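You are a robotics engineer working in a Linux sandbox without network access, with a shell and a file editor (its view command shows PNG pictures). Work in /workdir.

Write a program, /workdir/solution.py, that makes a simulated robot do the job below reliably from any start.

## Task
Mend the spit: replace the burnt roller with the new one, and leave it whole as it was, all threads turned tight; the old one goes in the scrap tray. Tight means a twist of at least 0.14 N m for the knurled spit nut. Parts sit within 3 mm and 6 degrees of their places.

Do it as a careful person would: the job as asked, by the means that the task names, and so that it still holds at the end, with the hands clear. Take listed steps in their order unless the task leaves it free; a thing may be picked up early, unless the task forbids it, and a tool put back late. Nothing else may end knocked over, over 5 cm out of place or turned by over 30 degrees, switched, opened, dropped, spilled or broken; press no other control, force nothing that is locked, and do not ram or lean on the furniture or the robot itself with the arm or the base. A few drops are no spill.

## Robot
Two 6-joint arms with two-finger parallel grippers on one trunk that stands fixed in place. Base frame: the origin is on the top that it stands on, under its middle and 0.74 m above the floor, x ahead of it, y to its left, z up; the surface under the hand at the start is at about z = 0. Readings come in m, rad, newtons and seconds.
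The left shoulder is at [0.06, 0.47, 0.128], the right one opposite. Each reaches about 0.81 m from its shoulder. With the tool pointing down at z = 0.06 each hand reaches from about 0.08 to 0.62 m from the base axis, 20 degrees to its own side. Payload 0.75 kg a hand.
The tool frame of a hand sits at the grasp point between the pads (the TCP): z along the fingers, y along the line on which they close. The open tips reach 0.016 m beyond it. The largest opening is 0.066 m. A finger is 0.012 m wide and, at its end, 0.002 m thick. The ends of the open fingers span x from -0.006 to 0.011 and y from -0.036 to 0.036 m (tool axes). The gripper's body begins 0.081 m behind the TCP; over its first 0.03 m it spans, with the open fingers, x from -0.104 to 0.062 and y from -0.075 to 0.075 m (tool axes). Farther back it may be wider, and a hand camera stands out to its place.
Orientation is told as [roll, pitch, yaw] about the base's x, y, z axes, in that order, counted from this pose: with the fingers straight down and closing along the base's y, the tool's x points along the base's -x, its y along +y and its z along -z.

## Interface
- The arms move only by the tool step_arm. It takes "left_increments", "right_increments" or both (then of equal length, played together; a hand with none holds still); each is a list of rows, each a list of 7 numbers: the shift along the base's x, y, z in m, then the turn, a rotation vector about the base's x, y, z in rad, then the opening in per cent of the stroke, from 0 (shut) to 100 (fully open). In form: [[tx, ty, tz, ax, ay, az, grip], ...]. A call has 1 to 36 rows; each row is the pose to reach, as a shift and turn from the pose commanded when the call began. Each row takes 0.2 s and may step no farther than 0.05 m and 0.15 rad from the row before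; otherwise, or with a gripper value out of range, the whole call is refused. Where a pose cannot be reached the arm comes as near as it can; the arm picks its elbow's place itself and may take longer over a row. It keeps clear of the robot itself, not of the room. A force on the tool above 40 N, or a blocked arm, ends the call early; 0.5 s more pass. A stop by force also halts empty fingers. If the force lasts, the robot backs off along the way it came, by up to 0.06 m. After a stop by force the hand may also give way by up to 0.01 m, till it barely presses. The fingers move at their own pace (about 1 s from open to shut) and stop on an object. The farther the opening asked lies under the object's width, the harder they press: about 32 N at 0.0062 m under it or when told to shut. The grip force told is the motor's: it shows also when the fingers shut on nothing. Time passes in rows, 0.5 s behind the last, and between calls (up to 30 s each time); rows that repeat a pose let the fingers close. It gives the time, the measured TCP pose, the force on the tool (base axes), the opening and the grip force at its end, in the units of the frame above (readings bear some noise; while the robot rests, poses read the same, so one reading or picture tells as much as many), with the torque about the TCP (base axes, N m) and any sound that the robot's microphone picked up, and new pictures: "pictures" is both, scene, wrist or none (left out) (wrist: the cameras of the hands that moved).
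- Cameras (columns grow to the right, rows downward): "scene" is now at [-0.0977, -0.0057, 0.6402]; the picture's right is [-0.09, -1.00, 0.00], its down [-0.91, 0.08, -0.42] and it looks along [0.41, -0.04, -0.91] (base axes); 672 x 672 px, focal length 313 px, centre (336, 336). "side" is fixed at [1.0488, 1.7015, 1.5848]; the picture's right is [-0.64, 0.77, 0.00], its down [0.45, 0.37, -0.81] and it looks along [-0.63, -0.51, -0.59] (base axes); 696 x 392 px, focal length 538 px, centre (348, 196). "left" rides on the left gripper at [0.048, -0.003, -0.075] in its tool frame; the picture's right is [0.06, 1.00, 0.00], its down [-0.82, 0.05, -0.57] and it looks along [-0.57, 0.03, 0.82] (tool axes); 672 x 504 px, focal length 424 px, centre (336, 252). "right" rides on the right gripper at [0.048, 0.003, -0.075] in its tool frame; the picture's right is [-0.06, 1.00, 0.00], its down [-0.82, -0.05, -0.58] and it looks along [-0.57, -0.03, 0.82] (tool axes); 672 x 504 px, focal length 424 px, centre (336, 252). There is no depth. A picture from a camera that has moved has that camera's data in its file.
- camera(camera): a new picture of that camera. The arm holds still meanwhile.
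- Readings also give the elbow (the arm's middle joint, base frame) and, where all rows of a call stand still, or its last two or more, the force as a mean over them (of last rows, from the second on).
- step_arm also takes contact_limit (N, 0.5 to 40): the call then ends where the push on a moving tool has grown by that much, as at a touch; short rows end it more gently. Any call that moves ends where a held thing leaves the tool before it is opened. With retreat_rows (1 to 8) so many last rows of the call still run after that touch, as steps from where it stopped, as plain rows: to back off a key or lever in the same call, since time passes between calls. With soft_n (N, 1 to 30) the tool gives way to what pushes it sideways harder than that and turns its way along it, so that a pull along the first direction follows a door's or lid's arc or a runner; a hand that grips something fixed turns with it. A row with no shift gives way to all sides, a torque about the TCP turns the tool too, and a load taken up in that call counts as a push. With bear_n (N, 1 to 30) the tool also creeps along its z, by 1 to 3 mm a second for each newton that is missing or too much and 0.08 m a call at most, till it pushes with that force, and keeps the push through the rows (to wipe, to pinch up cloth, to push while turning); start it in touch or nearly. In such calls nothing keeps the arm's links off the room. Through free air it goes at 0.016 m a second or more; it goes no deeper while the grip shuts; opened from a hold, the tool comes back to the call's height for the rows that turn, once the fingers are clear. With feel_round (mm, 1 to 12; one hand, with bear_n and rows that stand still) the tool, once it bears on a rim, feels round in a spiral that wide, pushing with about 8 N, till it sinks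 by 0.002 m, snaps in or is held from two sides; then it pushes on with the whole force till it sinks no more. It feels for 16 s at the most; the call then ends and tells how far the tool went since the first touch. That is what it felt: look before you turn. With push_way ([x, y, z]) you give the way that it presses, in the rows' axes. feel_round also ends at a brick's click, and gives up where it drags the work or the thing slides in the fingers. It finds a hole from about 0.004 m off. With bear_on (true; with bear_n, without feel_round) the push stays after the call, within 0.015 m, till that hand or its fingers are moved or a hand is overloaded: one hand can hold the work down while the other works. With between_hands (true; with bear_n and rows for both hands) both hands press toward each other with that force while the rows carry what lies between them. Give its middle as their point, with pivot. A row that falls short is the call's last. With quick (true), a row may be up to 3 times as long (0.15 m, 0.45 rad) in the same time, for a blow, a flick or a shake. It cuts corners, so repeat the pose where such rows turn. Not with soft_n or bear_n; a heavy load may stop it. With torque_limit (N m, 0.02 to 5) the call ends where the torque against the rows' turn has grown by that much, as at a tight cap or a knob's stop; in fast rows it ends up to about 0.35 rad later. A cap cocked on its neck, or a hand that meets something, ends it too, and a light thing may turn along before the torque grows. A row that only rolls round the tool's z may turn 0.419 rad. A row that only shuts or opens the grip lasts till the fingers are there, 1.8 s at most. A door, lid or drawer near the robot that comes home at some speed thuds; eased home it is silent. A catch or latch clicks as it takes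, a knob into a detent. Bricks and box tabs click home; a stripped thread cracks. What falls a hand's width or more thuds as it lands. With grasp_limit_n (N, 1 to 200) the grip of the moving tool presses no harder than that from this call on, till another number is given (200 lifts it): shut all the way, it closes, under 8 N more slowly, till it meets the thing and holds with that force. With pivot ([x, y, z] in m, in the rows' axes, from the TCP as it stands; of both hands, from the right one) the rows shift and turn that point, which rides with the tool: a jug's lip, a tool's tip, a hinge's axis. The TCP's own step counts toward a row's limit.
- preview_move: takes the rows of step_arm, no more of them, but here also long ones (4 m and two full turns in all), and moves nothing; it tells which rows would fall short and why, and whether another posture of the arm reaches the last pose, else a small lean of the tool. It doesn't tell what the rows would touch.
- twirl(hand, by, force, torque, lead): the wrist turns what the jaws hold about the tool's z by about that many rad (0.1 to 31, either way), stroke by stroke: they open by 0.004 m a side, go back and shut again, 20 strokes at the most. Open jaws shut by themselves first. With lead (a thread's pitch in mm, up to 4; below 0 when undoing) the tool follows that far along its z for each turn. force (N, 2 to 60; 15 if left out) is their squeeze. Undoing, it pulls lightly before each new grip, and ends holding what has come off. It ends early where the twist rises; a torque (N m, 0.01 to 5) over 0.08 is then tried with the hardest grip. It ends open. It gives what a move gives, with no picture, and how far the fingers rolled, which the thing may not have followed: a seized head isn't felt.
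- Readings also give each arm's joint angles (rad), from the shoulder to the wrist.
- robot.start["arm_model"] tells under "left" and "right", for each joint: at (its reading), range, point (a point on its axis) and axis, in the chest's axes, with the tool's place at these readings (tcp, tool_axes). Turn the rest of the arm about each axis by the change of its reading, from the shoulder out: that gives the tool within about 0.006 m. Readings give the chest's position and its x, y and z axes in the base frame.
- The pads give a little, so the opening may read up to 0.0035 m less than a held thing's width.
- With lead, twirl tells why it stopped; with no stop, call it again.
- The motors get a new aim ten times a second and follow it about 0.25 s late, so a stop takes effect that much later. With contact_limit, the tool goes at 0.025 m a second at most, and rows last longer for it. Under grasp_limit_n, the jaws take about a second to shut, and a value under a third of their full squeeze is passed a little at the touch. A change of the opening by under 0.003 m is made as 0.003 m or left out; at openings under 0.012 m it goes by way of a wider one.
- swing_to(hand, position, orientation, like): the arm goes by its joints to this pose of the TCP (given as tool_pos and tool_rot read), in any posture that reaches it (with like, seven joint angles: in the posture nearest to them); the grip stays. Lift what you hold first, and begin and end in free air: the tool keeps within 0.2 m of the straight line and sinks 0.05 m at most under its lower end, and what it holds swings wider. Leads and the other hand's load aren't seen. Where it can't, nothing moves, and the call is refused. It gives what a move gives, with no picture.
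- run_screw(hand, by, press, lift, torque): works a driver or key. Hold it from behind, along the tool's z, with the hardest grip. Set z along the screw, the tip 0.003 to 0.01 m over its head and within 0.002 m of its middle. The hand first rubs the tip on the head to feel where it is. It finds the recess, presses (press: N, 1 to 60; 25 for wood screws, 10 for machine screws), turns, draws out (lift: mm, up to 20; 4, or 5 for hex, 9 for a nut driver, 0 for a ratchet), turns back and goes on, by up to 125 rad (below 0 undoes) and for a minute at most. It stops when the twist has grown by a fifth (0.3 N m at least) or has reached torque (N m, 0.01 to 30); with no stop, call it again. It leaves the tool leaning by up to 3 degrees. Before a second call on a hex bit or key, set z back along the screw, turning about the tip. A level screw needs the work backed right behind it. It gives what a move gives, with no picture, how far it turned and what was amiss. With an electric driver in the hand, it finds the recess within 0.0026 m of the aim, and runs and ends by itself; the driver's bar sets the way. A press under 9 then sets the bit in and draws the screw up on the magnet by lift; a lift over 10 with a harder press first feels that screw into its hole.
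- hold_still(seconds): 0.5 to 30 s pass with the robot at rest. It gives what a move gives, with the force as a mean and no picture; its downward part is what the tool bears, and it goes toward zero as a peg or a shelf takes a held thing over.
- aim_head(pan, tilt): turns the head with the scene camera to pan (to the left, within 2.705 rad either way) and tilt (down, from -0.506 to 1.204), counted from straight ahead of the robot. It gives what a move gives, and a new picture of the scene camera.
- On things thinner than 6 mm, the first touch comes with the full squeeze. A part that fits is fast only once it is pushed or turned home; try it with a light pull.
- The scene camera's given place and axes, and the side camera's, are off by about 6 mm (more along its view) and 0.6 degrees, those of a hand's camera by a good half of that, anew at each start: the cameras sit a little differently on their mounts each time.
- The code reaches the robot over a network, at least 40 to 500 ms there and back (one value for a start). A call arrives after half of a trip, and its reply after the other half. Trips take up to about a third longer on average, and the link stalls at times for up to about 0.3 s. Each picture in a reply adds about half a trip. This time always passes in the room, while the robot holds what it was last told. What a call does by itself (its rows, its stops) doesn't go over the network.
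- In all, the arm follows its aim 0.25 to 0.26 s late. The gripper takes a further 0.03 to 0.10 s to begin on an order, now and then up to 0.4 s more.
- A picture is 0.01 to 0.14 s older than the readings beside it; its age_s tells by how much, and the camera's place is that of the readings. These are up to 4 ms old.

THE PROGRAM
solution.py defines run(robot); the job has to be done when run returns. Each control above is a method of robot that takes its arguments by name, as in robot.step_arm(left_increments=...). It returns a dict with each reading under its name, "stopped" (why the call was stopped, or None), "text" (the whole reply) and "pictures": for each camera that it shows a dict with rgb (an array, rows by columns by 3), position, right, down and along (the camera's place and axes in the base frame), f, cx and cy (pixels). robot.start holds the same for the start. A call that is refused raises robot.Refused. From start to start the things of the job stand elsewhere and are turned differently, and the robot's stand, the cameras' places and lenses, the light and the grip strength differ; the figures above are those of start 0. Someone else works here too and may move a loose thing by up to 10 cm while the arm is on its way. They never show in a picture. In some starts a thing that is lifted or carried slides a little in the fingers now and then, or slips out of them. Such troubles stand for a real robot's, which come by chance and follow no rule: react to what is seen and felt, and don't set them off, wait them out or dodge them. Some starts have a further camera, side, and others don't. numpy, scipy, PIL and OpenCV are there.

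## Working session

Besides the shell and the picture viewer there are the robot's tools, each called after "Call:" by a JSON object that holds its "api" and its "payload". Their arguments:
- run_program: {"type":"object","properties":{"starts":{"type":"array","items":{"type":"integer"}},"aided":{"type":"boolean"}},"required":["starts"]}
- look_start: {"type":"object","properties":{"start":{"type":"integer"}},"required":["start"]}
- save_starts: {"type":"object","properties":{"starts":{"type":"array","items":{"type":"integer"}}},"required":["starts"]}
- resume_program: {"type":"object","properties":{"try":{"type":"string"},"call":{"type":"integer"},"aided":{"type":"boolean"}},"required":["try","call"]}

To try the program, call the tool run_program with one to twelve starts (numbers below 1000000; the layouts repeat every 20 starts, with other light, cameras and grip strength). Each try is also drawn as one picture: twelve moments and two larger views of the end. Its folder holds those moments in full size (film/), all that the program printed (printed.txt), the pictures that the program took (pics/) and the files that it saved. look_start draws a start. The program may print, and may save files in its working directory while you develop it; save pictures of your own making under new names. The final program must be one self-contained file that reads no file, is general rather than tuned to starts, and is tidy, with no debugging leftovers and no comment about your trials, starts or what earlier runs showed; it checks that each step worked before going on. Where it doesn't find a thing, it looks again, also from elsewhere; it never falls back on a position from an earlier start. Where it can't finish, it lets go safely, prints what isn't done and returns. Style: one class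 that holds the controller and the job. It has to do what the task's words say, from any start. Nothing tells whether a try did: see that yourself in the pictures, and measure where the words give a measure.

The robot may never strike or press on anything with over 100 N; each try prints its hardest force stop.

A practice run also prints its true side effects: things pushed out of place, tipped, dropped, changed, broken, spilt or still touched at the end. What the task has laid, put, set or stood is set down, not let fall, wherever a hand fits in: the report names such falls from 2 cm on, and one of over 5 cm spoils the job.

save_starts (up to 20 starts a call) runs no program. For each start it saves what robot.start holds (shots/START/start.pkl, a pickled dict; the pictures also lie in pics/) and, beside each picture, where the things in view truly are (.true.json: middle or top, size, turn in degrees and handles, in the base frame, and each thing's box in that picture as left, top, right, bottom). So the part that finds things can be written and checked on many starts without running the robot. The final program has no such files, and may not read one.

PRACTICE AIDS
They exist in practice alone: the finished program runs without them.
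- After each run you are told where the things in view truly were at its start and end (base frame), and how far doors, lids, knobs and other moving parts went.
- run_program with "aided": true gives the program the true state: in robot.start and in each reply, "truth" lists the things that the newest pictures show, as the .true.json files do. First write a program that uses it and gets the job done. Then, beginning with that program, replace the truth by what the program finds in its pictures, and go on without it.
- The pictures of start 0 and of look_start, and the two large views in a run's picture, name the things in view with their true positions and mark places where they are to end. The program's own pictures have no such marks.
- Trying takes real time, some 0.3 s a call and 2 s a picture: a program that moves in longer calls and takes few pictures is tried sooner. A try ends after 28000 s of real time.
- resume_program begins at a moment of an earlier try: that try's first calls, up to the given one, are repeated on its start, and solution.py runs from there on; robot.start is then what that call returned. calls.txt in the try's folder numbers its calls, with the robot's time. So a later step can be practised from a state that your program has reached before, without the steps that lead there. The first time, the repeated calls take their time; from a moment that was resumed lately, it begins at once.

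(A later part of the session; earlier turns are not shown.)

```bash
cd /workdir && sed -n 1110,1494p solution.py
```

```text
            self.seek(name, views, region)
            if self.loose[name]:
                break
        if self.is_lost(name):
            raise RuntimeError(f"the {name} isn't to be seen")

    # ------------------------------------------------------------ choosing grips and places

    def pose_at(self, arm, hold, where, margin=0.0, nearer=0.0):
        """The best way to have a part on the spit, in the tray, or at a pose on the table."""
        seat = PARTS[hold.name].seat
        if where == "spit":
            origin, axes, rise = self.on_spindle(seat), np.eye(3), PIN_TIP + 0.022 - seat
        elif where == "tray":
            origin, axes, rise = self.tray.floor, np.eye(3), 0.1
        else:
            origin, axes, rise = where.origin, where.axes, 0.07
        balls = self.obstacles(arm, where, hold.name) - [0, 0, 0, nearer]
        return best_pose(arm, hold, origin, axes, lambda tool: rise * UP, balls, margin)

    def choose_grip(self, name, start, goal=None, leans=LEANS, arms=None, nearer=0.0):
        """The grip with the least lean that takes a part at start and, if there is a goal, suits there too.

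        In a cramped place the hand may come nearer to other things by so much, and its fingers are opened less.
        """
        for lean in leans:
            options = []
            for arm in arms or self.arms:
                grip = self.pose_at(arm, hold_on(name, lean), start, 0.02, nearer)
                if grip and (not goal or self.pose_at(arm, grip.hold, goal, 0.03)):
                    grip.cost += norm(forward(arm, grip.at)[0] - arm.shoulder) + 3 * abs(lean)
                    grip.cramped = nearer > 0
                    options.append(grip)
            if options:
                return min(options, key=lambda option: option.cost)

    def free_spots(self, arm, radius):
        """Bare places on the table within an arm's reach: first the handy ones that the other arm has no use for."""
        gap = np.minimum(self.bare, 0.07)
        things = [(thing.origin, 0.03) for thing in self.loose.values() if thing] + [(self.spindle[0], 0.085)]
        for origin, size in things + ([(self.tray.floor, 0.08)] if self.tray else []):
            gap = np.minimum(gap, norm(GRID - flat(origin)) - size)
        out, shared = GRID - flat(arm.shoulder), norm(GRID - flat(self.other(arm).shoulder)) < 0.58
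        strain = np.maximum(norm(out) - 0.47, 0) + np.maximum(0.33 * norm(out) - out[..., 0], 0)
        worth = 2 + 3 * gap - norm(GRID - flat(self.spindle[0])) - 3 * strain - 0.1 * shared
        reached = (np.abs(norm(out) - 0.4) < 0.16) & (out[..., 0] > 0.03)
        return peaks(worth * (gap > radius + 0.018) * reached, 0.025, 0, 150)

    def resting_places(self, arm):
        """Ways to put the held part down: upright if its hold allows, and first where it can be taken onward."""
        name, part = arm.held.name, PARTS[arm.held.name]
        spots, goal = self.free_spots(arm, part.radius), "spit" if name != "burnt roller" else self.tray and "tray"
        upright = [standing(spot) for spot in spots] * bool(arm.held.axes[2, 2] < -0.45)
        lying, aslant = ([resting(part, spot, tilt, yaw) for tilt in tilts for spot in spots[:30]
                          for yaw in np.arange(8) * np.pi / 4] for tilts in (part.tilts[:1], (1.2, 1.9, 2.3, 2.8)))
        choices = [(upright, (goal, LEANS)), (upright, None), (lying, (None, TURNING_LEANS)), (lying + aslant, None)]
        for rests, onward in choices:
            for rest in rests:
                pose = self.pose_at(arm, arm.held, rest, 0.02)
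                if pose and (not onward or self.choose_grip(name, rest, *onward)):
                    yield pose, rest

    # ------------------------------------------------------------ handling parts

    def close_in(self, pose, origin, axes):
        """Put the open fingers round a part, coming from above."""
        arm, hold = pose.arm, pose.hold
        tool = swing(pose.tool @ hold.axes[:, 2], axes[:, 2]) @ pose.tool
        goal = origin + tool @ (PAD - hold.origin)
        goal[2] = max(goal[2], tip_drop(tool) + 0.0012)
        way = axes[:, 2] if hold.name in self.stack else unit(UP - tool[2, 1] * tool[:, 1])
        above = goal + way * (forward(arm, pose.off)[0] - forward(arm, pose.at)[0])[2]
        self.bring(arm, PAD, above, tool, 0.02)
        arm.way_out = above - tool @ PAD
        if pose.cramped:
            self.set_grip(arm, 100 * min(2 * PARTS[hold.name].radius + 0.014, STROKE) / STROKE)
        if self.bring(arm, PAD, goal + 0.002 * UP, tool)[2] > 0.009:
            raise RuntimeError(f"the fingers don't get down to the {hold.name}")
        self.settle(arm, PAD, goal, tool, 0.0015, 0.0015 if hold.name == "disc" else 0.0022)

    def grasp(self, arm, name, force):
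        self.set_grip(arm, 0, force)
        if not -2 * PARTS[name].taper - 0.0035 < arm.width - 2 * PARTS[name].radius < 0.0026:
            raise RuntimeError(f"the fingers haven't got the {name}")

    def now_holding(self, arm, name, origin, axes):
        place, tool = self.pose(arm)
        axis = axes[:, 2] @ tool
        arm.held = Record(name=name, width=arm.width, origin=(origin - place) @ tool * [1, 0, 1],
                          axes=attitude(0, np.arctan2(-axis[0], -axis[2])).T)
        self.loose.pop(name, None)
        if name in self.stack:
            self.stack.remove(name)

    def leave_on_spit(self, arm):
        self.stack.append(arm.held.name)
        arm.held = None

    def lay_hold(self, grip):
        """Grip a part on the spit or on the table; the nut is unscrewed first."""
        arm, name = grip.arm, grip.hold.name
        if name in self.stack:
            self.sight_spit(grip)
            origin, axes = self.top_seat(), self.spindle[1]
        else:
            self.sight_part(grip, name)
            origin, axes = self.loose[name].origin, self.loose[name].axes
        self.close_in(grip, origin, axes)
        if self.stack[-1] == name == "nut":
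            self.unscrew(grip)
        else:
            self.grasp(arm, name, self.SQUEEZE.get(name, 25))
            self.now_holding(arm, name, origin, axes)

    def aligned(self, pose, axis):
        """The pose's tool axes, put right for how the part now sits in the fingers."""
        return swing(pose.tool @ pose.arm.held.axes[:, 2], axis) @ pose.tool

    def avoid(self, spot, name):
        self.bare[norm(GRID - flat(spot)) < 0.04] = 0
        raise RuntimeError(f"something is in the way of the {name}")

    def set_down(self, pose, rest):
        """Lower the held part till it bears on a level place, let it go and look at it."""
        arm, held = pose.arm, pose.arm.held
        tool = self.aligned(pose, rest.axes[:, 2])
        self.bring(arm, held.origin, rest.origin + 0.045 * UP, tool, 0.02)
        arm.way_out = rest.origin + 0.06 * UP - tool @ held.origin
        self.bring(arm, held.origin, rest.origin + 0.008 * UP, tool)
        miss = self.bring(arm, held.origin, rest.origin - 0.003 * UP, tool, 0.006, free=False)
        if miss[2] > 0.01:
            self.avoid(rest.origin, held.name)
        self.loose[held.name] = Record(origin=rest.origin + flat(miss), axes=rest.axes, doubt=rest.doubt)
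        arm.held = None
        self.withdraw(arm)
        return self.sight_part(pose, held.name)

    def park(self, arm):
        """Put the held part down on a bare place on the table."""
        pose, rest = next(self.resting_places(arm), (None, None))
        if not pose:
            raise RuntimeError(f"there is no free place for the {arm.held.name}")
        marks = flat(rest.origin) + np.array([ring(radius, 0, 16) for radius in (0.01, 0.022, 0.035)])
        if shows(self.look_at(pose, marks), "red", marks) > 0.3:
            self.avoid(rest.origin, arm.held.name)
        self.set_down(pose, rest)

    def scrap(self, arm):
        """Stand the burnt roller in the tray, which has to show under it before and round it after."""
        pose, floor = self.pose_at(arm, arm.held, "tray"), self.tray.floor
        if not pose:
            raise RuntimeError("the scrap tray is out of reach")
        marks = floor + np.array([ring(radius, 0.015, 16) for radius in (0.02, 0.035, 0.048)])
        seen_here_twice = norm(floor - self.last_seen.get("tray", UP)) < 0.01
        if (shows(self.look_at(pose, marks), "red", marks) < (0.5 if seen_here_twice else 0.85)
                or shows(self.set_down(pose, standing(floor)), "red", marks[1:2]) < 0.5):
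            self.tray, self.last_seen["tray"] = None, floor
            raise RuntimeError("the scrap tray isn't where it was")

    def put_on(self, arm):
        """Lower the held part over the spindle; the nut is given its first turn and the cap is pushed home."""
        held, pose = arm.held, self.pose_at(arm, arm.held, "spit")
        if not pose:
            raise RuntimeError("the spit is out of reach")
        self.sight_spit(pose)
        if held.name == "nut":
            self.undone, self.tight = self.THREAD, False
        tool, rest = self.aligned(pose, self.spindle[1][:, 2]), PARTS[held.name].seat + self.nut_lift([held.name])
        self.bring(arm, held.origin, self.on_spindle(PIN_TIP + 0.01), tool)
        arm.way_out = self.on_spindle(PIN_TIP + 0.022) - tool @ held.origin
        self.settle(arm, held.origin, self.on_spindle(PIN_TIP + 0.007), tool, along=0.003)
        for height in [stop for stop in (0.212, 0.197) if stop > rest + 0.004] + [rest - 0.003]:
            miss = self.bring(arm, held.origin, self.on_spindle(height), tool, 0.008, free=False)
            if miss[2] > (0.016 if height < 0.18 else 0.009):  # a roller that is nearly down slides the rest
                raise RuntimeError(f"the {held.name} doesn't go over the spindle")
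        if held.name == "cap":
            self.push_home(arm)
        self.leave_on_spit(arm)
        if held.name == "nut":
            self.twist(arm, self.ROLL, 0.2)
        self.withdraw(arm)
        self.sight_spit(pose)

    def stays_behind(self, arm, rise):
        """Lift the held part and see whether the spindle stays in its stand; if not, lower it again."""
        (place, tool), (origin, axes) = self.pose(arm), self.spindle
        path = straight(arm, self.joints(arm), place + rise * axes[:, 2], tool, 0.007)
        view = self.follow(arm, path, free=False, look=True)
        lift = self.pose(arm)[0] - place
        seated, lifted = (fit_spindle(view, self.stack, flat(origin) + shift, axes) for shift in (0, lift))
        foot = max(seated, lifted, key=lambda fit: fit.score).origin
        behind = "pop" in self.heard or lift[2] > rise / 2 and foot[2] < lift[2] / 2
        if not behind:
            self.bring(arm, np.zeros(3), place, tool, 0.007, free=False)
        return behind

    # ------------------------------------------------------------ the cap

    def pull_cap(self):
        """One hand holds the spit down by a roller while the other pulls the cap off."""
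        options, name = [], self.stack[1]
        for holder in self.arms:
            grip = self.choose_grip("cap", "spit", arms=[self.other(holder)])
            clamp = best_pose(holder, hold_on(name, np.pi / 2), self.on_spindle(PARTS[name].seat), np.eye(3),
                              lambda tool: -0.06 * tool[:, 2], self.obstacles(holder, "spit"), 0.03)
            options += [(grip, clamp)] * bool(grip and clamp)
        if not options:
            raise RuntimeError("the hands can't both get at the spit")
        grip, clamp = min(options, key=lambda pair: pair[0].cost + pair[1].cost)
        holder, from_above = clamp.arm, self.spindle
        self.go_home(holder)
        if not self.see_spindle(self.look_from(holder, clamp.off)):
            self.spit_in_doubt = True
            raise RuntimeError("the spit doesn't show as expected")
        goal = self.on_spindle(PARTS[name].seat) + clamp.tool @ (PAD - clamp.hold.origin)
        holder.way_out = self.pose(holder)[0]
        self.bring(holder, PAD, goal, clamp.tool)
        self.settle(holder, PAD, goal, clamp.tool, 0.002, 0.004)
        self.grasp(holder, name, 200)
        self.bring(holder, PAD, self.place_of(holder, PAD) - 0.02 * UP, self.pose(holder)[1], 0.005, free=False)
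        self.spindle = from_above
        self.lay_hold(grip)
        self.snapped = False
        if not self.stays_behind(grip.arm, 0.035):
            self.leave_on_spit(grip.arm)
            raise RuntimeError("the cap doesn't come off")

    def push_home(self, arm):
        """Push the held cap down on the spindle till it snaps, or else holds when it is pulled."""
        tool = self.pose(arm)[1]
        for depth in np.arange(0.008, 0.03, 0.004):
            self.snapped = "snap" in self.heard
            if self.snapped:
                return
            self.bring(arm, arm.held.origin, self.on_spindle(PARTS["cap"].seat - depth), tool, 0.004, free=False)
        self.set_grip(arm, 0)
        self.snapped = not self.stays_behind(arm, 0.014)
        if not self.snapped:
            raise RuntimeError("the cap hasn't snapped on")

    def snap_cap(self):
        """Push home a cap that sits loose on the spindle."""
        grip = self.choose_grip("cap", "spit")
        if not grip:
            raise RuntimeError("the cap is out of reach")
        self.lay_hold(grip)
        self.push_home(grip.arm)
        self.leave_on_spit(grip.arm)
        self.withdraw(grip.arm)
        self.sight_spit(grip)

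    # ------------------------------------------------------------ the nut

    def regrip_nut(self, grip, angle, force):
        """Let go of the nut, roll the wrist to an angle and take it again, close to the roll's axis."""
        arm = grip.arm
        self.set_grip(arm, 66)
        self.roll(arm, angle, 0.44, quick=True)
        self.see_spindle(self.view(arm, self.send(arm, [arm.aim], pictures="wrist")))
        tool = grip.tool @ about_z(angle + arm.offset[5] - grip.at[5])
        self.settle(arm, PAD * [0.5, 0, 1], self.top_seat() + 0.012 * UP, tool, 0.0012)
        self.grasp(arm, "nut", force)

    def twist(self, arm, angle, step=0.4, **options):
        """Turn the gripped nut by rolling the wrist to an angle; tells whether its twist stopped the turn."""
        before = arm.q[5]
        reply = self.roll(arm, angle, step, **options)
        change = arm.q[5] - before
        self.undone -= np.sign(change) * max(abs(change) - 0.15, 0)
        return "torque grew" in reply["text"]

    def unscrew(self, grip):
        """Undo the nut stroke by stroke; the last stroke ends with the pads upright, to lift it off."""
        arm = grip.arm
        level = grip.at[5] - arm.offset[5]
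        start = min(level + 1.3, self.ROLL) if self.undone >= self.THREAD else level
        for _ in range(14):
            last = start > level and self.undone + start - level > self.THREAD + 1.2
            self.regrip_nut(grip, start, 200 if self.tight else 25 if last else 16)
            self.twist(arm, level if last else -self.ROLL)
            self.tight, start = False, self.ROLL
            if last:
                self.undone = self.THREAD
                self.now_holding(arm, "nut", self.top_seat(), self.spindle[1])
                if self.stays_behind(arm, 0.014):
                    return
                self.leave_on_spit(arm)
                self.undone -= 5
        raise RuntimeError("the nut doesn't come off")

    def screw_tight(self):
        """Run the nut down, and tighten it with the hardest grip until the twist is well over what is asked."""
        grip = self.choose_grip("nut", "spit")
        if not grip:
            raise RuntimeError("the nut is out of reach")
        arm, level = grip.arm, grip.at[5] - grip.arm.offset[5]
        self.sight_spit(grip)
        self.close_in(grip, self.top_seat(), self.spindle[1])
        for _ in range(12):
            self.regrip_nut(grip, -self.ROLL, 16)
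            if self.twist(arm, self.ROLL, torque_limit=0.12) and self.undone < 0.3 * self.THREAD:
                self.regrip_nut(grip, level - 0.6, 200)
                self.tight = self.twist(arm, level + 0.8, 0.04, torque_limit=0.3)
            if self.tight:
                self.undone = 0.0
                self.withdraw(arm)
                self.sight_spit(grip)
                return
        raise RuntimeError("the nut doesn't get tight")

    # ------------------------------------------------------------ the job

    def transfer(self, name, goal):
        """Carry a part to the spit, to the tray or, with no goal, to the table.

        Where no one grip suits both ends, the part is first put down upright at a better place.
        """
        start = "spit" if name in self.stack else self.loose[name]
        direct = self.choose_grip(name, start, goal)
        others = (self.choose_grip(name, start, leans=ANY_LEANS, nearer=nearer) for nearer in (0, 0.003, 0.006))
        grip = direct or next(filter(None, others), None)
        if not grip:
            raise RuntimeError(f"the {name} is out of reach")
        self.lay_hold(grip)
        self.withdraw(grip.arm)
        {"spit": self.put_on, "tray": self.scrap, None: self.park}[direct and goal](grip.arm)

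    def next_step(self):
        """The step that the present state calls for, with its arguments; None when all is done."""
        lost, top = [name for name in self.loose if self.is_lost(name)], self.stack[-1]
        if self.bare is None:
            return self.survey,
        if self.spit_in_doubt:
            return self.locate_spit,
        if lost:
            return self.locate, lost[0]
        if not self.tray:
            return self.locate_tray,
        if self.stack != MENDED[:len(self.stack)]:
            return (self.pull_cap,) if top == "cap" else (self.transfer, top, "tray" if top == "burnt roller" else None)
        if not self.scrapped():
            return self.transfer, "burnt roller", "tray"
        if top == "nut" and not self.tight:
            return self.screw_tight,
        if self.stack != MENDED:
            return self.transfer, MENDED[len(self.stack)], "spit"
        if not self.snapped:
            return self.snap_cap,

    def clear_hands(self):
        """Get both hands away from the work, the upper one first, and put down what they carry."""
        arms = sorted(self.arms, key=lambda arm: -arm.q[4])
        for arm in arms:
            self.withdraw(arm)
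            if self.other(arm).way_out is not None:
                self.go_home(arm)
        for arm in arms:
            if arm.held:
                self.park(arm)

    def not_done(self):
        lacks = [f"the {name} isn't on the spit" for name in MENDED if name not in self.stack]
        lacks += ["the burnt roller isn't in the scrap tray"] * (not self.scrapped())
        return lacks + ["the nut isn't tight"] * (not self.tight) + ["the cap isn't snapped on"] * (not self.snapped)

    def work(self):
        setbacks = 0
        for count in range(70):
            try:
                self.clear_hands()
                step = self.next_step()
                if not step or setbacks > 14 or count > 60:
                    for arm in self.arms:
                        self.go_home(arm)
                    break
                step[0](*step[1:])
            except (RuntimeError, ValueError, self.robot.Refused) as trouble:
                setbacks += 1
                print("Setback:", trouble)
        print("Not done: " + "; ".join(self.not_done()) if self.not_done() else "The spit is mended.")


def run(robot):
    SpitMender(robot).work()
```

Call:
{"api": "run_program", "payload": {"starts": [240,241,242,243,244,245,246,247,248,249,250,251]}}

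```text
start 240: the program ran to its end; ended at 611 s after 307 calls; force stops 0; side effects: none; picture: runs/029_start240/film.png
truly, at the start (base frame, m): spit stand middle [0.141, -0.096, 0.03], turned 69.0 degrees; spit spindle middle [0.141, -0.096, 0.121], turned 69.0 degrees; large roller middle [0.141, -0.096, 0.109], turned 69.0 degrees; new roller middle [0.124, 0.163, 0.026], turned 50.0 degrees; small roller middle [0.141, -0.096, 0.173], turned 69.0 degrees; end disc middle [0.141, -0.096, 0.193], turned 69.0 degrees; knurled spit nut middle [0.141, -0.096, 0.205], turned 69.0 degrees; spit end cap middle [0.141, -0.096, 0.225], turned 69.0 degrees; burnt roller middle [0.141, -0.096, 0.141], turned 69.0 degrees; cone spit scrap top [0.27, 0.128, 0.004], turned 51.0 degrees
truly, at the end (base frame, m): spit stand middle [0.141, -0.096, 0.03], turned 69.0 degrees; spit spindle middle [0.141, -0.096, 0.121], turned 65.0 degrees; large roller middle [0.141, -0.096, 0.109], turned 65.0 degrees; new roller middle [0.141, -0.096, 0.141], turned -165.0 degrees; small roller middle [0.141, -0.096, 0.173], turned 38.0 degrees; end disc middle [0.141, -0.096, 0.193], turned 46.0 degrees; knurled spit nut middle [0.141, -0.096, 0.205], turned 153.0 degrees; spit end cap middle [0.141, -0.096, 0.225], turned 54.0 degrees; burnt roller middle [0.271, 0.13, 0.02], turned -19.0 degrees; cone spit scrap top [0.27, 0.128, 0.004], turned 51.0 degrees
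The spit is mended.

start 241: the program ran to its end; ended at 586 s after 283 calls; force stops 0; side effects: none; picture: runs/029_start241/film.png
truly, at the start (base frame, m): spit stand middle [0.14, 0.057, 0.03], turned 55.0 degrees; spit spindle middle [0.14, 0.057, 0.121], turned 55.0 degrees; large roller middle [0.14, 0.057, 0.109], turned 55.0 degrees; new roller middle [0.149, 0.272, 0.026], turned -9.0 degrees; small roller middle [0.14, 0.057, 0.173], turned 55.0 degrees; end disc middle [0.14, 0.057, 0.193], turned 55.0 degrees; knurled spit nut middle [0.14, 0.057, 0.205], turned 55.0 degrees; spit end cap middle [0.14, 0.057, 0.225], turned 55.0 degrees; burnt roller middle [0.14, 0.057, 0.141], turned 55.0 degrees; cone spit scrap top [0.308, 0.181, 0.004], turned 41.0 degrees; scrap tray middle [0.308, 0.181, 0.018], turned 41.0 degrees; roller board middle [0.166, 0.235, 0.01], turned 45.0 degrees
truly, at the end (base frame, m): spit stand middle [0.14, 0.057, 0.03], turned 55.0 degrees; spit spindle middle [0.14, 0.057, 0.121], turned 51.0 degrees; large roller middle [0.141, 0.057, 0.109], turned 52.0 degrees; new roller middle [0.14, 0.056, 0.141], turned -69.0 degrees; small roller middle [0.14, 0.057, 0.173], turned 62.0 degrees; end disc middle [0.14, 0.057, 0.193], turned 69.0 degrees; knurled spit nut middle [0.14, 0.057, 0.205], turned -178.0 degrees; spit end cap middle [0.14, 0.057, 0.225], turned 83.0 degrees; burnt roller middle [0.307, 0.183, 0.02], turned 145.0 degrees; cone spit scrap top [0.308, 0.181, 0.004], turned 41.0 degrees; roller board middle [0.166, 0.235, 0.01], turned 45.0 degrees; scrap tray middle [0.308, 0.181, 0.018], turned 41.0 degrees
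The spit is mended.

start 242: the program ran to its end; ended at 627 s after 299 calls; force stops 0; side effects: none; picture: runs/029_start242/film.png
truly, at the start (base frame, m): spit stand middle [0.187, -0.041, 0.03], turned -37.0 degrees; spit spindle middle [0.187, -0.041, 0.121], turned -37.0 degrees; large roller middle [0.187, -0.041, 0.109], turned -37.0 degrees; new roller middle [0.466, -0.172, 0.022], turned -79.0 degrees; small roller middle [0.187, -0.041, 0.173], turned -37.0 degrees; end disc middle [0.187, -0.041, 0.193], turned -37.0 degrees; knurled spit nut middle [0.187, -0.041, 0.205], turned -37.0 degrees; spit end cap middle [0.187, -0.041, 0.225], turned -37.0 degrees; burnt roller middle [0.187, -0.041, 0.141], turned -37.0 degrees; cone spit scrap top [0.312, -0.313, 0.004], turned -35.0 degrees; scrap tray middle [0.312, -0.313, 0.018], turned -35.0 degrees; roller board middle [0.382, -0.17, 0.01], turned -45.0 degrees; cone spit leaflet middle [0.322, 0.143, 0.133], turned -43.0 degrees
truly, at the end (base frame, m): spit stand middle [0.187, -0.041, 0.03], turned -37.0 degrees; spit spindle middle [0.187, -0.041, 0.121], turned -40.0 degrees; large roller middle [0.187, -0.041, 0.109], turned -41.0 degrees; new roller middle [0.187, -0.042, 0.141], turned 8.0 degrees; small roller middle [0.187, -0.042, 0.173], turned -39.0 degrees; end disc middle [0.187, -0.042, 0.193], turned 126.0 degrees; knurled spit nut middle [0.187, -0.041, 0.205], turned 60.0 degrees; spit end cap middle [0.187, -0.041, 0.225], turned -24.0 degrees; burnt roller middle [0.314, -0.313, 0.02], turned -81.0 degrees; cone spit scrap top [0.312, -0.313, 0.004], turned -35.0 degrees; scrap tray middle [0.312, -0.313, 0.018], turned -35.0 degrees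; cone spit leaflet middle [0.322, 0.143, 0.133], turned -43.0 degrees
Setback: the fingers haven't got the disc
Setback: the disc isn't as it was
The spit is mended.

start 243: the program ran to its end; ended at 668 s after 309 calls; force stops 0; side effects: none; picture: runs/029_start243/film.png
truly, at the start (base frame, m): spit stand middle [0.211, 0.019, 0.03], turned 63.0 degrees; spit spindle middle [0.211, 0.019, 0.121], turned 63.0 degrees; large roller middle [0.211, 0.019, 0.109], turned 63.0 degrees; new roller middle [0.158, 0.295, 0.026], turned 161.0 degrees; small roller middle [0.211, 0.019, 0.173], turned 63.0 degrees; end disc middle [0.211, 0.019, 0.193], turned 63.0 degrees; knurled spit nut middle [0.211, 0.019, 0.205], turned 63.0 degrees; spit end cap middle [0.211, 0.019, 0.225], turned 63.0 degrees; burnt roller middle [0.211, 0.019, 0.141], turned 63.0 degrees; cone spit scrap top [0.34, 0.194, 0.004], turned 43.0 degrees; scrap tray middle [0.34, 0.194, 0.018], turned 43.0 degrees; roller board middle [0.167, 0.266, 0.01], turned 35.0 degrees
truly, at the end (base frame, m): spit stand middle [0.211, 0.019, 0.03], turned 63.0 degrees; spit spindle middle [0.211, 0.019, 0.121], turned 59.0 degrees; large roller middle [0.211, 0.02, 0.109], turned 59.0 degrees; new roller middle [0.211, 0.02, 0.141], turned 141.0 degrees; small roller middle [0.211, 0.019, 0.173], turned 61.0 degrees; end disc middle [0.211, 0.019, 0.193], turned 58.0 degrees; knurled spit nut middle [0.211, 0.019, 0.205], turned 117.0 degrees; spit end cap middle [0.211, 0.019, 0.225], turned 33.0 degrees; burnt roller middle [0.343, 0.195, 0.02], turned 93.0 degrees; cone spit scrap top [0.34, 0.194, 0.004], turned 43.0 degrees; roller board middle [0.167,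 0.266, 0.01], turned 35.0 degrees; scrap tray middle [0.34, 0.194, 0.018], turned 43.0 degrees
Setback: the small roller isn't as it was
The spit is mended.

start 244: the program ran to its end; ended at 593 s after 283 calls; force stops 0; side effects: none; picture: runs/029_start244/film.png
truly, at the start (base frame, m): spit stand middle [0.202, -0.003, 0.03], turned 0.0 degrees; spit spindle middle [0.202, -0.003, 0.121], turned 0.0 degrees; large roller middle [0.202, -0.003, 0.109], turned 0.0 degrees; new roller middle [0.224, 0.246, 0.026], turned 26.0 degrees; small roller middle [0.202, -0.003, 0.173], turned 0.0 degrees; end disc middle [0.202, -0.003, 0.193], turned 0.0 degrees; knurled spit nut middle [0.202, -0.003, 0.205], turned 0.0 degrees; spit end cap middle [0.202, -0.003, 0.225], turned 0.0 degrees; burnt roller middle [0.202, -0.003, 0.141], turned 0.0 degrees; cone spit scrap top [0.318, 0.177, 0.004], turned 45.0 degrees; scrap tray middle [0.318, 0.177, 0.018], turned 45.0 degrees; roller board middle [0.175, 0.24, 0.01], turned 69.0 degrees
truly, at the end (base frame, m): spit stand middle [0.202, -0.003, 0.03], turned 0.0 degrees; spit spindle middle [0.202, -0.003, 0.121], turned -3.0 degrees; large roller middle [0.202, -0.003, 0.109], turned -3.0 degrees; new roller middle [0.202, -0.003, 0.141], turned 9.0 degrees; small roller middle [0.202, -0.003, 0.173], turned -1.0 degrees; end disc middle [0.202, -0.003, 0.193], turned -1.0 degrees; knurled spit nut middle [0.202, -0.003, 0.205], turned 119.0 degrees; spit end cap middle [0.202, -0.003, 0.225], turned -23.0 degrees; burnt roller middle [0.318, 0.176, 0.02], turned 31.0 degrees; cone spit scrap top [0.318, 0.177, 0.004], turned 45.0 degrees; roller board middle [0.176,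 0.24, 0.01], turned 69.0 degrees; scrap tray middle [0.318, 0.177, 0.018], turned 45.0 degrees
The spit is mended.

start 245: the program ran to its end; ended at 611 s after 304 calls; force stops 0; side effects: none; picture: runs/029_start245/film.png
truly, at the start (base frame, m): spit stand middle [0.195, -0.008, 0.03], turned -3.0 degrees; spit spindle middle [0.195, -0.008, 0.121], turned -3.0 degrees; large roller middle [0.195, -0.008, 0.109], turned -3.0 degrees; new roller middle [0.15, 0.299, 0.026], turned -46.0 degrees; small roller middle [0.195, -0.008, 0.173], turned -3.0 degrees; end disc middle [0.195, -0.008, 0.193], turned -3.0 degrees; knurled spit nut middle [0.195, -0.008, 0.205], turned -3.0 degrees; spit end cap middle [0.195, -0.008, 0.225], turned -3.0 degrees; burnt roller middle [0.195, -0.008, 0.141], turned -3.0 degrees; cone spit scrap top [0.331, 0.234, 0.004], turned 45.0 degrees; scrap tray middle [0.331, 0.234, 0.018], turned 45.0 degrees; roller board middle [0.176, 0.261, 0.01], turned 44.0 degrees
truly, at the end (base frame, m): spit stand middle [0.195, -0.008, 0.03], turned -3.0 degrees; spit spindle middle [0.195, -0.008, 0.121], turned -7.0 degrees; large roller middle [0.195, -0.008, 0.109], turned -7.0 degrees; new roller middle [0.195, -0.008, 0.141], turned -7.0 degrees; small roller middle [0.195, -0.008, 0.173], turned -4.0 degrees; end disc middle [0.195, -0.008, 0.193], turned -128.0 degrees; knurled spit nut middle [0.195, -0.008, 0.205], turned 65.0 degrees; spit end cap middle [0.195, -0.008, 0.225], turned 58.0 degrees; burnt roller middle [0.329, 0.234, 0.02], turned 30.0 degrees; cone spit scrap top [0.331, 0.234, 0.004], turned 45.0 degrees; scrap tray middle [0.331, 0.234, 0.018], turned 45.0 degrees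; roller board middle [0.176, 0.261, 0.01], turned 44.0 degrees
Setback: the fingers haven't got the disc
Setback: the disc isn't as it was
The spit is mended.

start 246: the program ran to its end; ended at 699 s after 325 calls; force stops 0; side effects: none; picture: runs/029_start246/film.png
truly, at the start (base frame, m): spit stand middle [0.134, 0.11, 0.03], turned 34.0 degrees; spit spindle middle [0.134, 0.11, 0.121], turned 34.0 degrees; large roller middle [0.134, 0.11, 0.109], turned 34.0 degrees; new roller middle [0.182, 0.305, 0.026], turned 161.0 degrees; small roller middle [0.134, 0.11, 0.173], turned 34.0 degrees; end disc middle [0.134, 0.11, 0.193], turned 34.0 degrees; knurled spit nut middle [0.134, 0.11, 0.205], turned 34.0 degrees; spit end cap middle [0.134, 0.11, 0.225], turned 34.0 degrees; burnt roller middle [0.134, 0.11, 0.141], turned 34.0 degrees; cone spit scrap top [0.352, 0.227, 0.004], turned 45.0 degrees; roller board middle [0.195, 0.273, 0.01], turned 38.0 degrees; scrap tray middle [0.352, 0.227, 0.018], turned 45.0 degrees
truly, at the end (base frame, m): spit stand middle [0.134, 0.11, 0.03], turned 34.0 degrees; spit spindle middle [0.134, 0.11, 0.121], turned 31.0 degrees; large roller middle [0.134, 0.11, 0.109], turned 32.0 degrees; new roller middle [0.134, 0.11, 0.141], turned 126.0 degrees; small roller middle [0.134, 0.11, 0.173], turned 68.0 degrees; end disc middle [0.134, 0.11, 0.193], turned 45.0 degrees; knurled spit nut middle [0.134, 0.11, 0.205], turned 160.0 degrees; spit end cap middle [0.134, 0.11, 0.225], turned 130.0 degrees; burnt roller middle [0.355, 0.224, 0.02], turned 138.0 degrees; cone spit scrap top [0.352, 0.227, 0.004], turned 45.0 degrees; roller board middle [0.195, 0.273, 0.01], turned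 38.0 degrees; scrap tray middle [0.352, 0.227, 0.018], turned 45.0 degrees
Setback: the new roller doesn't go over the spindle
Setback: the cap isn't as it was
The spit is mended.

start 247: the program ran to its end; ended at 556 s after 282 calls; force stops 0; side effects: none; picture: runs/029_start247/film.png
truly, at the start (base frame, m): spit stand middle [0.253, 0.089, 0.03], turned 5.0 degrees; spit spindle middle [0.253, 0.089, 0.121], turned 5.0 degrees; large roller middle [0.253, 0.089, 0.109], turned 5.0 degrees; new roller middle [0.263, 0.371, 0.024], turned -127.0 degrees; small roller middle [0.253, 0.089, 0.173], turned 5.0 degrees; end disc middle [0.253, 0.089, 0.193], turned 5.0 degrees; knurled spit nut middle [0.253, 0.089, 0.205], turned 5.0 degrees; spit end cap middle [0.253, 0.089, 0.225], turned 5.0 degrees; burnt roller middle [0.253, 0.089, 0.141], turned 5.0 degrees; cone spit scrap top [0.381, 0.257, 0.004], turned 28.0 degrees; scrap tray middle [0.381, 0.257, 0.018], turned 28.0 degrees; roller board middle [0.225, 0.327, 0.01], turned 42.0 degrees
truly, at the end (base frame, m): spit stand middle [0.253, 0.089, 0.03], turned 5.0 degrees; spit spindle middle [0.253, 0.089, 0.121], turned 1.0 degrees; large roller middle [0.253, 0.089, 0.109], turned 0.0 degrees; new roller middle [0.253, 0.089, 0.141], turned 116.0 degrees; small roller middle [0.252, 0.089, 0.173], turned -5.0 degrees; end disc middle [0.252, 0.089, 0.193], turned 1.0 degrees; knurled spit nut middle [0.253, 0.089, 0.205], turned 109.0 degrees; spit end cap middle [0.253, 0.089, 0.225], turned -1.0 degrees; burnt roller middle [0.385, 0.256, 0.02], turned 37.0 degrees; cone spit scrap top [0.381, 0.257, 0.004], turned 28.0 degrees; roller board middle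 [0.225, 0.327, 0.01], turned 42.0 degrees; scrap tray middle [0.381, 0.257, 0.018], turned 28.0 degrees
The spit is mended.

start 248: the program ran to its end; ended at 597 s after 305 calls; force stops 0; side effects: none; picture: runs/029_start248/film.png
truly, at the start (base frame, m): spit stand middle [0.308, -0.064, 0.03], turned -15.0 degrees; spit spindle middle [0.308, -0.064, 0.121], turned -15.0 degrees; large roller middle [0.308, -0.064, 0.109], turned -15.0 degrees; new roller middle [0.434, -0.265, 0.026], turned -94.0 degrees; small roller middle [0.308, -0.064, 0.173], turned -15.0 degrees; end disc middle [0.308, -0.064, 0.193], turned -15.0 degrees; knurled spit nut middle [0.308, -0.064, 0.205], turned -15.0 degrees; spit end cap middle [0.308, -0.064, 0.225], turned -15.0 degrees; burnt roller middle [0.308, -0.064, 0.141], turned -15.0 degrees; cone spit scrap top [0.256, -0.294, 0.004], turned -96.0 degrees; scrap tray middle [0.256, -0.294, 0.018], turned -96.0 degrees; green t-shirt middle [0.291, 0.633, 0.032], its own corners (two of the hem, then the upper outer ends) [[0.296, 0.554, 0.001], [0.287, 0.626, 0.001], [0.389, 0.682, 0.001], [0.214, 0.578, 0.001]], the middle of its top edge [0.313, 0.717, 0.005], 20% lying open; roller board middle [0.389, -0.276, 0.01], turned -90.0 degrees
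truly, at the end (base frame, m): spit stand middle [0.308, -0.064, 0.03], turned -15.0 degrees; spit spindle middle [0.308, -0.064, 0.121], turned -18.0 degrees; large roller middle [0.308, -0.064, 0.109], turned -18.0 degrees; new roller middle [0.308, -0.064, 0.141], turned -67.0 degrees; small roller middle [0.308, -0.064, 0.173], turned -51.0 degrees; end disc middle [0.308, -0.064, 0.193], turned -152.0 degrees; knurled spit nut middle [0.308, -0.064, 0.205], turned -146.0 degrees; spit end cap middle [0.308, -0.064, 0.225], turned 79.0 degrees; burnt roller middle [0.259, -0.295, 0.02], turned -29.0 degrees; cone spit scrap top [0.256, -0.293, 0.004], turned -96.0 degrees; green t-shirt middle [0.291, 0.633, 0.032], its own corners (two of the hem, then the upper outer ends) [[0.296, 0.554, 0.001], [0.287, 0.626, 0.001], [0.389, 0.682, 0.001], [0.214, 0.578, 0.001]], the middle of its top edge [0.313, 0.717, 0.005], 20% lying open; scrap tray middle [0.256, -0.293, 0.018], turned -96.0 degrees; roller board middle [0.389, -0.276, 0.01], turned -90.0 degrees
Setback: the fingers haven't got the small roller
Setback: the small roller isn't as it was
The spit is mended.

start 249: the program ran to its end; ended at 696 s after 307 calls; force stops 0; side effects: none; picture: runs/029_start249/film.png
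truly, at the start (base frame, m): spit stand middle [0.188, -0.017, 0.03], turned 35.0 degrees; spit spindle middle [0.188, -0.017, 0.121], turned 35.0 degrees; large roller middle [0.188, -0.017, 0.109], turned 35.0 degrees; new roller middle [0.124, 0.252, 0.026], turned 167.0 degrees; small roller middle [0.188, -0.017, 0.173], turned 35.0 degrees; end disc middle [0.188, -0.017, 0.193], turned 35.0 degrees; knurled spit nut middle [0.188, -0.017, 0.205], turned 35.0 degrees; spit end cap middle [0.188, -0.017, 0.225], turned 35.0 degrees; burnt roller middle [0.188, -0.017, 0.141], turned 35.0 degrees; cone spit scrap top [0.274, 0.158, 0.004], turned 42.0 degrees; scrap tray middle [0.274, 0.158, 0.018], turned 42.0 degrees; roller board middle [0.13, 0.285, 0.01], turned 67.0 degrees
truly, at the end (base frame, m): spit stand middle [0.188, -0.017, 0.03], turned 35.0 degrees; spit spindle middle [0.188, -0.017, 0.121], turned 31.0 degrees; large roller middle [0.188, -0.017, 0.109], turned 31.0 degrees; new roller middle [0.188, -0.016, 0.141], turned 163.0 degrees; small roller middle [0.188, -0.016, 0.173], turned 75.0 degrees; end disc middle [0.188, -0.016, 0.193], turned 31.0 degrees; knurled spit nut middle [0.188, -0.017, 0.205], turned 169.0 degrees; spit end cap middle [0.188, -0.017, 0.225], turned -24.0 degrees; burnt roller middle [0.276, 0.157, 0.02], turned 49.0 degrees; cone spit scrap top [0.274, 0.158, 0.004], turned 42.0 degrees; roller board middle [0.13, 0.285, 0.01], turned 67.0 degrees
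The spit is mended.

start 250: the program ran to its end; ended at 575 s after 285 calls; force stops 0; side effects: none; picture: runs/029_start250/film.png
truly, at the start (base frame, m): spit stand middle [0.117, -0.088, 0.03], turned 54.0 degrees; spit spindle middle [0.117, -0.088, 0.121], turned 54.0 degrees; large roller middle [0.117, -0.088, 0.109], turned 54.0 degrees; new roller middle [0.117, 0.216, 0.023], turned 81.0 degrees; small roller middle [0.117, -0.088, 0.173], turned 54.0 degrees; end disc middle [0.117, -0.088, 0.193], turned 54.0 degrees; knurled spit nut middle [0.117, -0.088, 0.205], turned 54.0 degrees; spit end cap middle [0.117, -0.088, 0.225], turned 54.0 degrees; burnt roller middle [0.117, -0.088, 0.141], turned 54.0 degrees; cone spit scrap top [0.256, 0.113, 0.004], turned 46.0 degrees
truly, at the end (base frame, m): spit stand middle [0.117, -0.089, 0.03], turned 54.0 degrees; spit spindle middle [0.117, -0.088, 0.121], turned 51.0 degrees; large roller middle [0.117, -0.089, 0.109], turned 51.0 degrees; new roller middle [0.117, -0.089, 0.141], turned 41.0 degrees; small roller middle [0.117, -0.089, 0.173], turned 51.0 degrees; end disc middle [0.117, -0.088, 0.193], turned 26.0 degrees; knurled spit nut middle [0.117, -0.088, 0.205], turned 162.0 degrees; spit end cap middle [0.117, -0.088, 0.225], turned 52.0 degrees; burnt roller middle [0.256, 0.115, 0.02], turned 11.0 degrees; cone spit scrap top [0.256, 0.113, 0.004], turned 46.0 degrees
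The spit is mended.

start 251: the program ran to its end; ended at 768 s after 314 calls; force stops 0; side effects: none; picture: runs/029_start251/film.png
truly, at the start (base frame, m): spit stand middle [0.193, -0.013, 0.03], turned 26.0 degrees; spit spindle middle [0.193, -0.013, 0.121], turned 26.0 degrees; large roller middle [0.193, -0.013, 0.109], turned 26.0 degrees; new roller middle [0.218, 0.323, 0.026], turned 137.0 degrees; small roller middle [0.193, -0.013, 0.173], turned 26.0 degrees; end disc middle [0.193, -0.013, 0.193], turned 26.0 degrees; knurled spit nut middle [0.193, -0.013, 0.205], turned 26.0 degrees; spit end cap middle [0.193, -0.013, 0.225], turned 26.0 degrees; burnt roller middle [0.193, -0.013, 0.141], turned 26.0 degrees; cone spit scrap top [0.336, 0.19, 0.004], turned 55.0 degrees; scrap tray middle [0.336, 0.19, 0.018], turned 55.0 degrees; roller board middle [0.196, 0.294, 0.01], turned 35.0 degrees
truly, at the end (base frame, m): spit stand middle [0.193, -0.013, 0.03], turned 26.0 degrees; spit spindle middle [0.193, -0.013, 0.121], turned 22.0 degrees; large roller middle [0.193, -0.014, 0.109], turned 23.0 degrees; new roller middle [0.193, -0.013, 0.141], turned 107.0 degrees; small roller middle [0.192, -0.014, 0.173], turned 131.0 degrees; end disc middle [0.192, -0.014, 0.193], turned 20.0 degrees; knurled spit nut middle [0.193, -0.013, 0.205], turned 137.0 degrees; spit end cap middle [0.193, -0.013, 0.225], turned 21.0 degrees; burnt roller middle [0.339, 0.188, 0.02], turned 83.0 degrees; cone spit scrap top [0.336, 0.19, 0.004], turned 55.0 degrees; roller board middle [0.196, 0.294, 0.01], turned 35.0 degrees; scrap tray middle [0.336, 0.19, 0.018], turned 55.0 degrees
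Setback: the small roller isn't as it was
The spit is mended.
```

```bash
cd /workdir && ls runs/029_start246 && cat runs/029_start246/printed.txt && cp solution.py final_029.py && cp -r src src_bak_029
```

```text
calls.txt
film
film.png
pics
printed.txt
solution.py
Setback: the new roller doesn't go over the spindle
Setback: the cap isn't as it was
The spit is mended.
```

View /workdir/runs/029_start246/film.png

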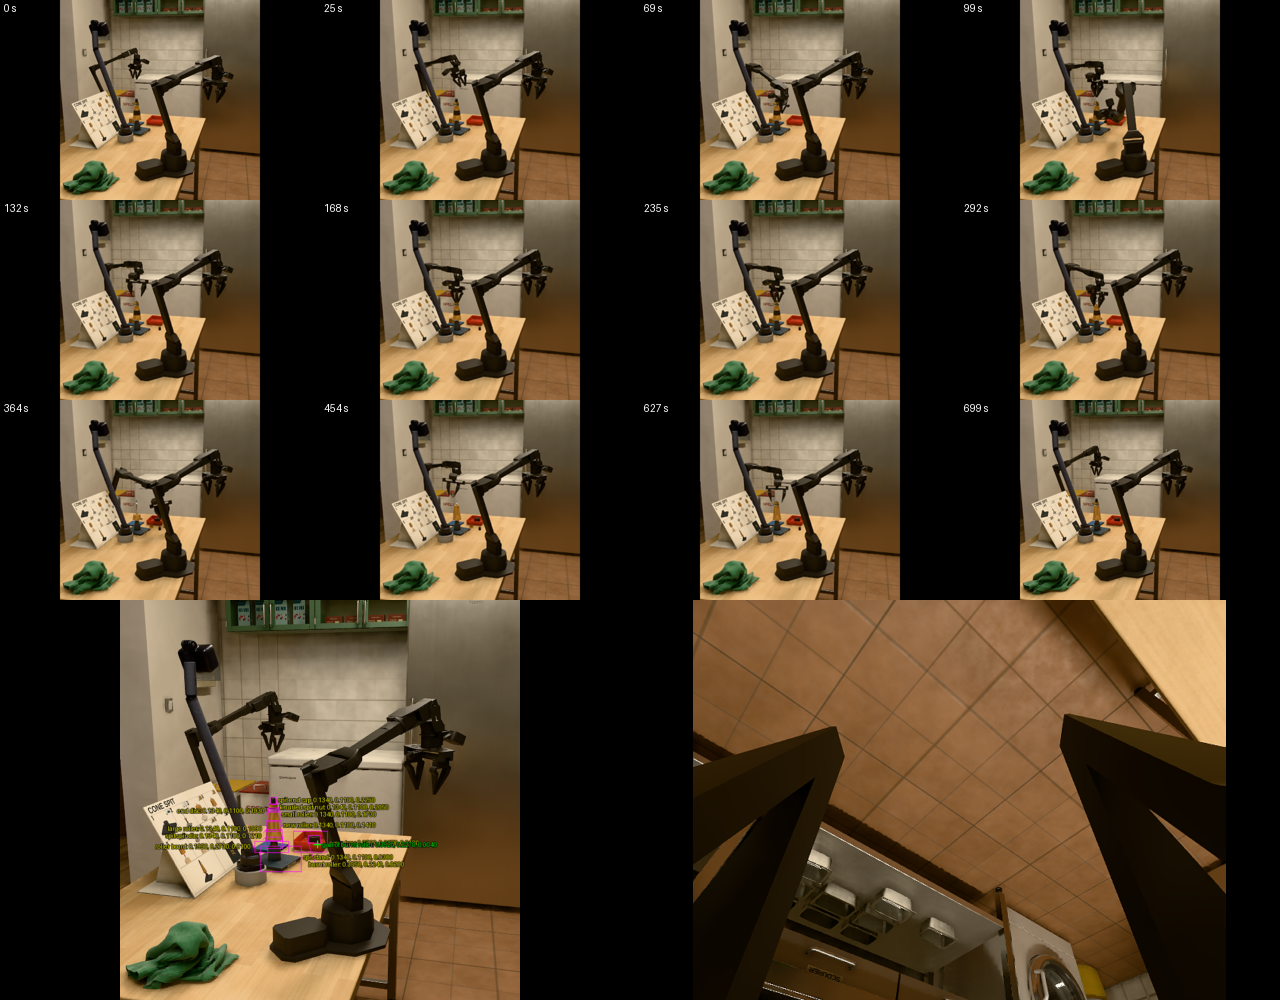

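```bash
cd /workdir && head -5 runs/029_start246/calls.txt && grep -n -i "torque" runs/029_start246/calls.txt | tail -8 | cut -c1-300; ls runs/029_start246/pics | wc -l; cat dev/mkresume.py; cat dev/tail.py | head -120
```

```text
1 0.9 s swing_to
2 2.7 s step_arm
3 3.6 s swing_to
4 6.0 s step_arm
5 7.8 s step_arm
172
"""mkresume.py start call: dev solution that carries on from a replayed state"""
from rp import *
import base64,zlib
s,n=sys.argv[1],int(sys.argv[2])
m,G,rb=load(s,until=n); play(m)
state={k:v for k,v in vars(m).items() if k!='robot'}
blob=base64.b64encode(zlib.compress(pickle.dumps(state))).decode()
text=''.join(open(f).read() for f in sorted(glob.glob('/workdir/src/*.py')))+open('/workdir/dev/tail.py').read()
text+=f'''
import base64,zlib
def run(robot):
    m=SpitMender.__new__(SpitMender); vars(m).update(pickle.loads(zlib.decompress(base64.b64decode("{blob}")))); m.robot=Recorder(robot)
    try: m.work()
    except Exception:
        print(traceback.format_exc()); builtins.print(traceback.format_exc()[-300:])
    print('END',m.stack,m.tight,m.scrapped())
'''
open('/workdir/solution.py','w').write(text); print(len(text),rb.n,m.loose.keys(),m.loose['disc'])


# ================= dev =================
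import pickle, traceback, time, builtins, os
np.set_printoptions(precision=2, suppress=True, linewidth=220, legacy='1.25')
MAX_SETBACKS=6
CLOCK=[0,0]
def print(*a,**k):
    if os.environ.get('OFFLINE'): return builtins.print(f'[{CLOCK[0]}]',*a,**k)
    with open('dbg.txt','a') as f: builtins.print(f'[{CLOCK[0]} {CLOCK[1]:.0f}]',*a,file=f)
    if a and a[0] in('Setback:',) or str(a[0]).startswith('Not done'): builtins.print(f'[{CLOCK[0]}]',*a)
class Recorder:
    def __init__(s, robot):
        s.robot=robot; s.start=robot.start; s.Refused=robot.Refused; s.n=0; s.keep('start',{},robot.start)
    def keep(s,name,k,r):
        r=dict(r); r['pictures']={c:{**p,'rgb':cv2.imencode('.png',p['rgb'])[1]} for c,p in (r.get('pictures') or {}).items() if c in('left','right')}
        with open('log.pkl','ab') as f: pickle.dump((name,k,r),f)
    def __getattr__(s,name):
        def call(**k):
            r=getattr(s.robot,name)(**k); s.keep(name,k,r); s.n+=1; CLOCK[:]=s.n,r.get('time_s',0)
            if r.get('stopped') or 'reach' in r['text'] or 'heard' in r['text'] or 'short' in r['text']:
                print('   !!',[l[:200] for l in r['text'].split('\n') if not l.startswith(('time_s','left_','right_','chest','head ','left joints','right joints'))])
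            return r
        return call
def run(robot):
    m=SpitMender(Recorder(robot))
    try: m.work()
    except Exception:
        print(traceback.format_exc()); builtins.print(traceback.format_exc()[-300:])
    print('END',m.stack,m.tight,m.scrapped())
```

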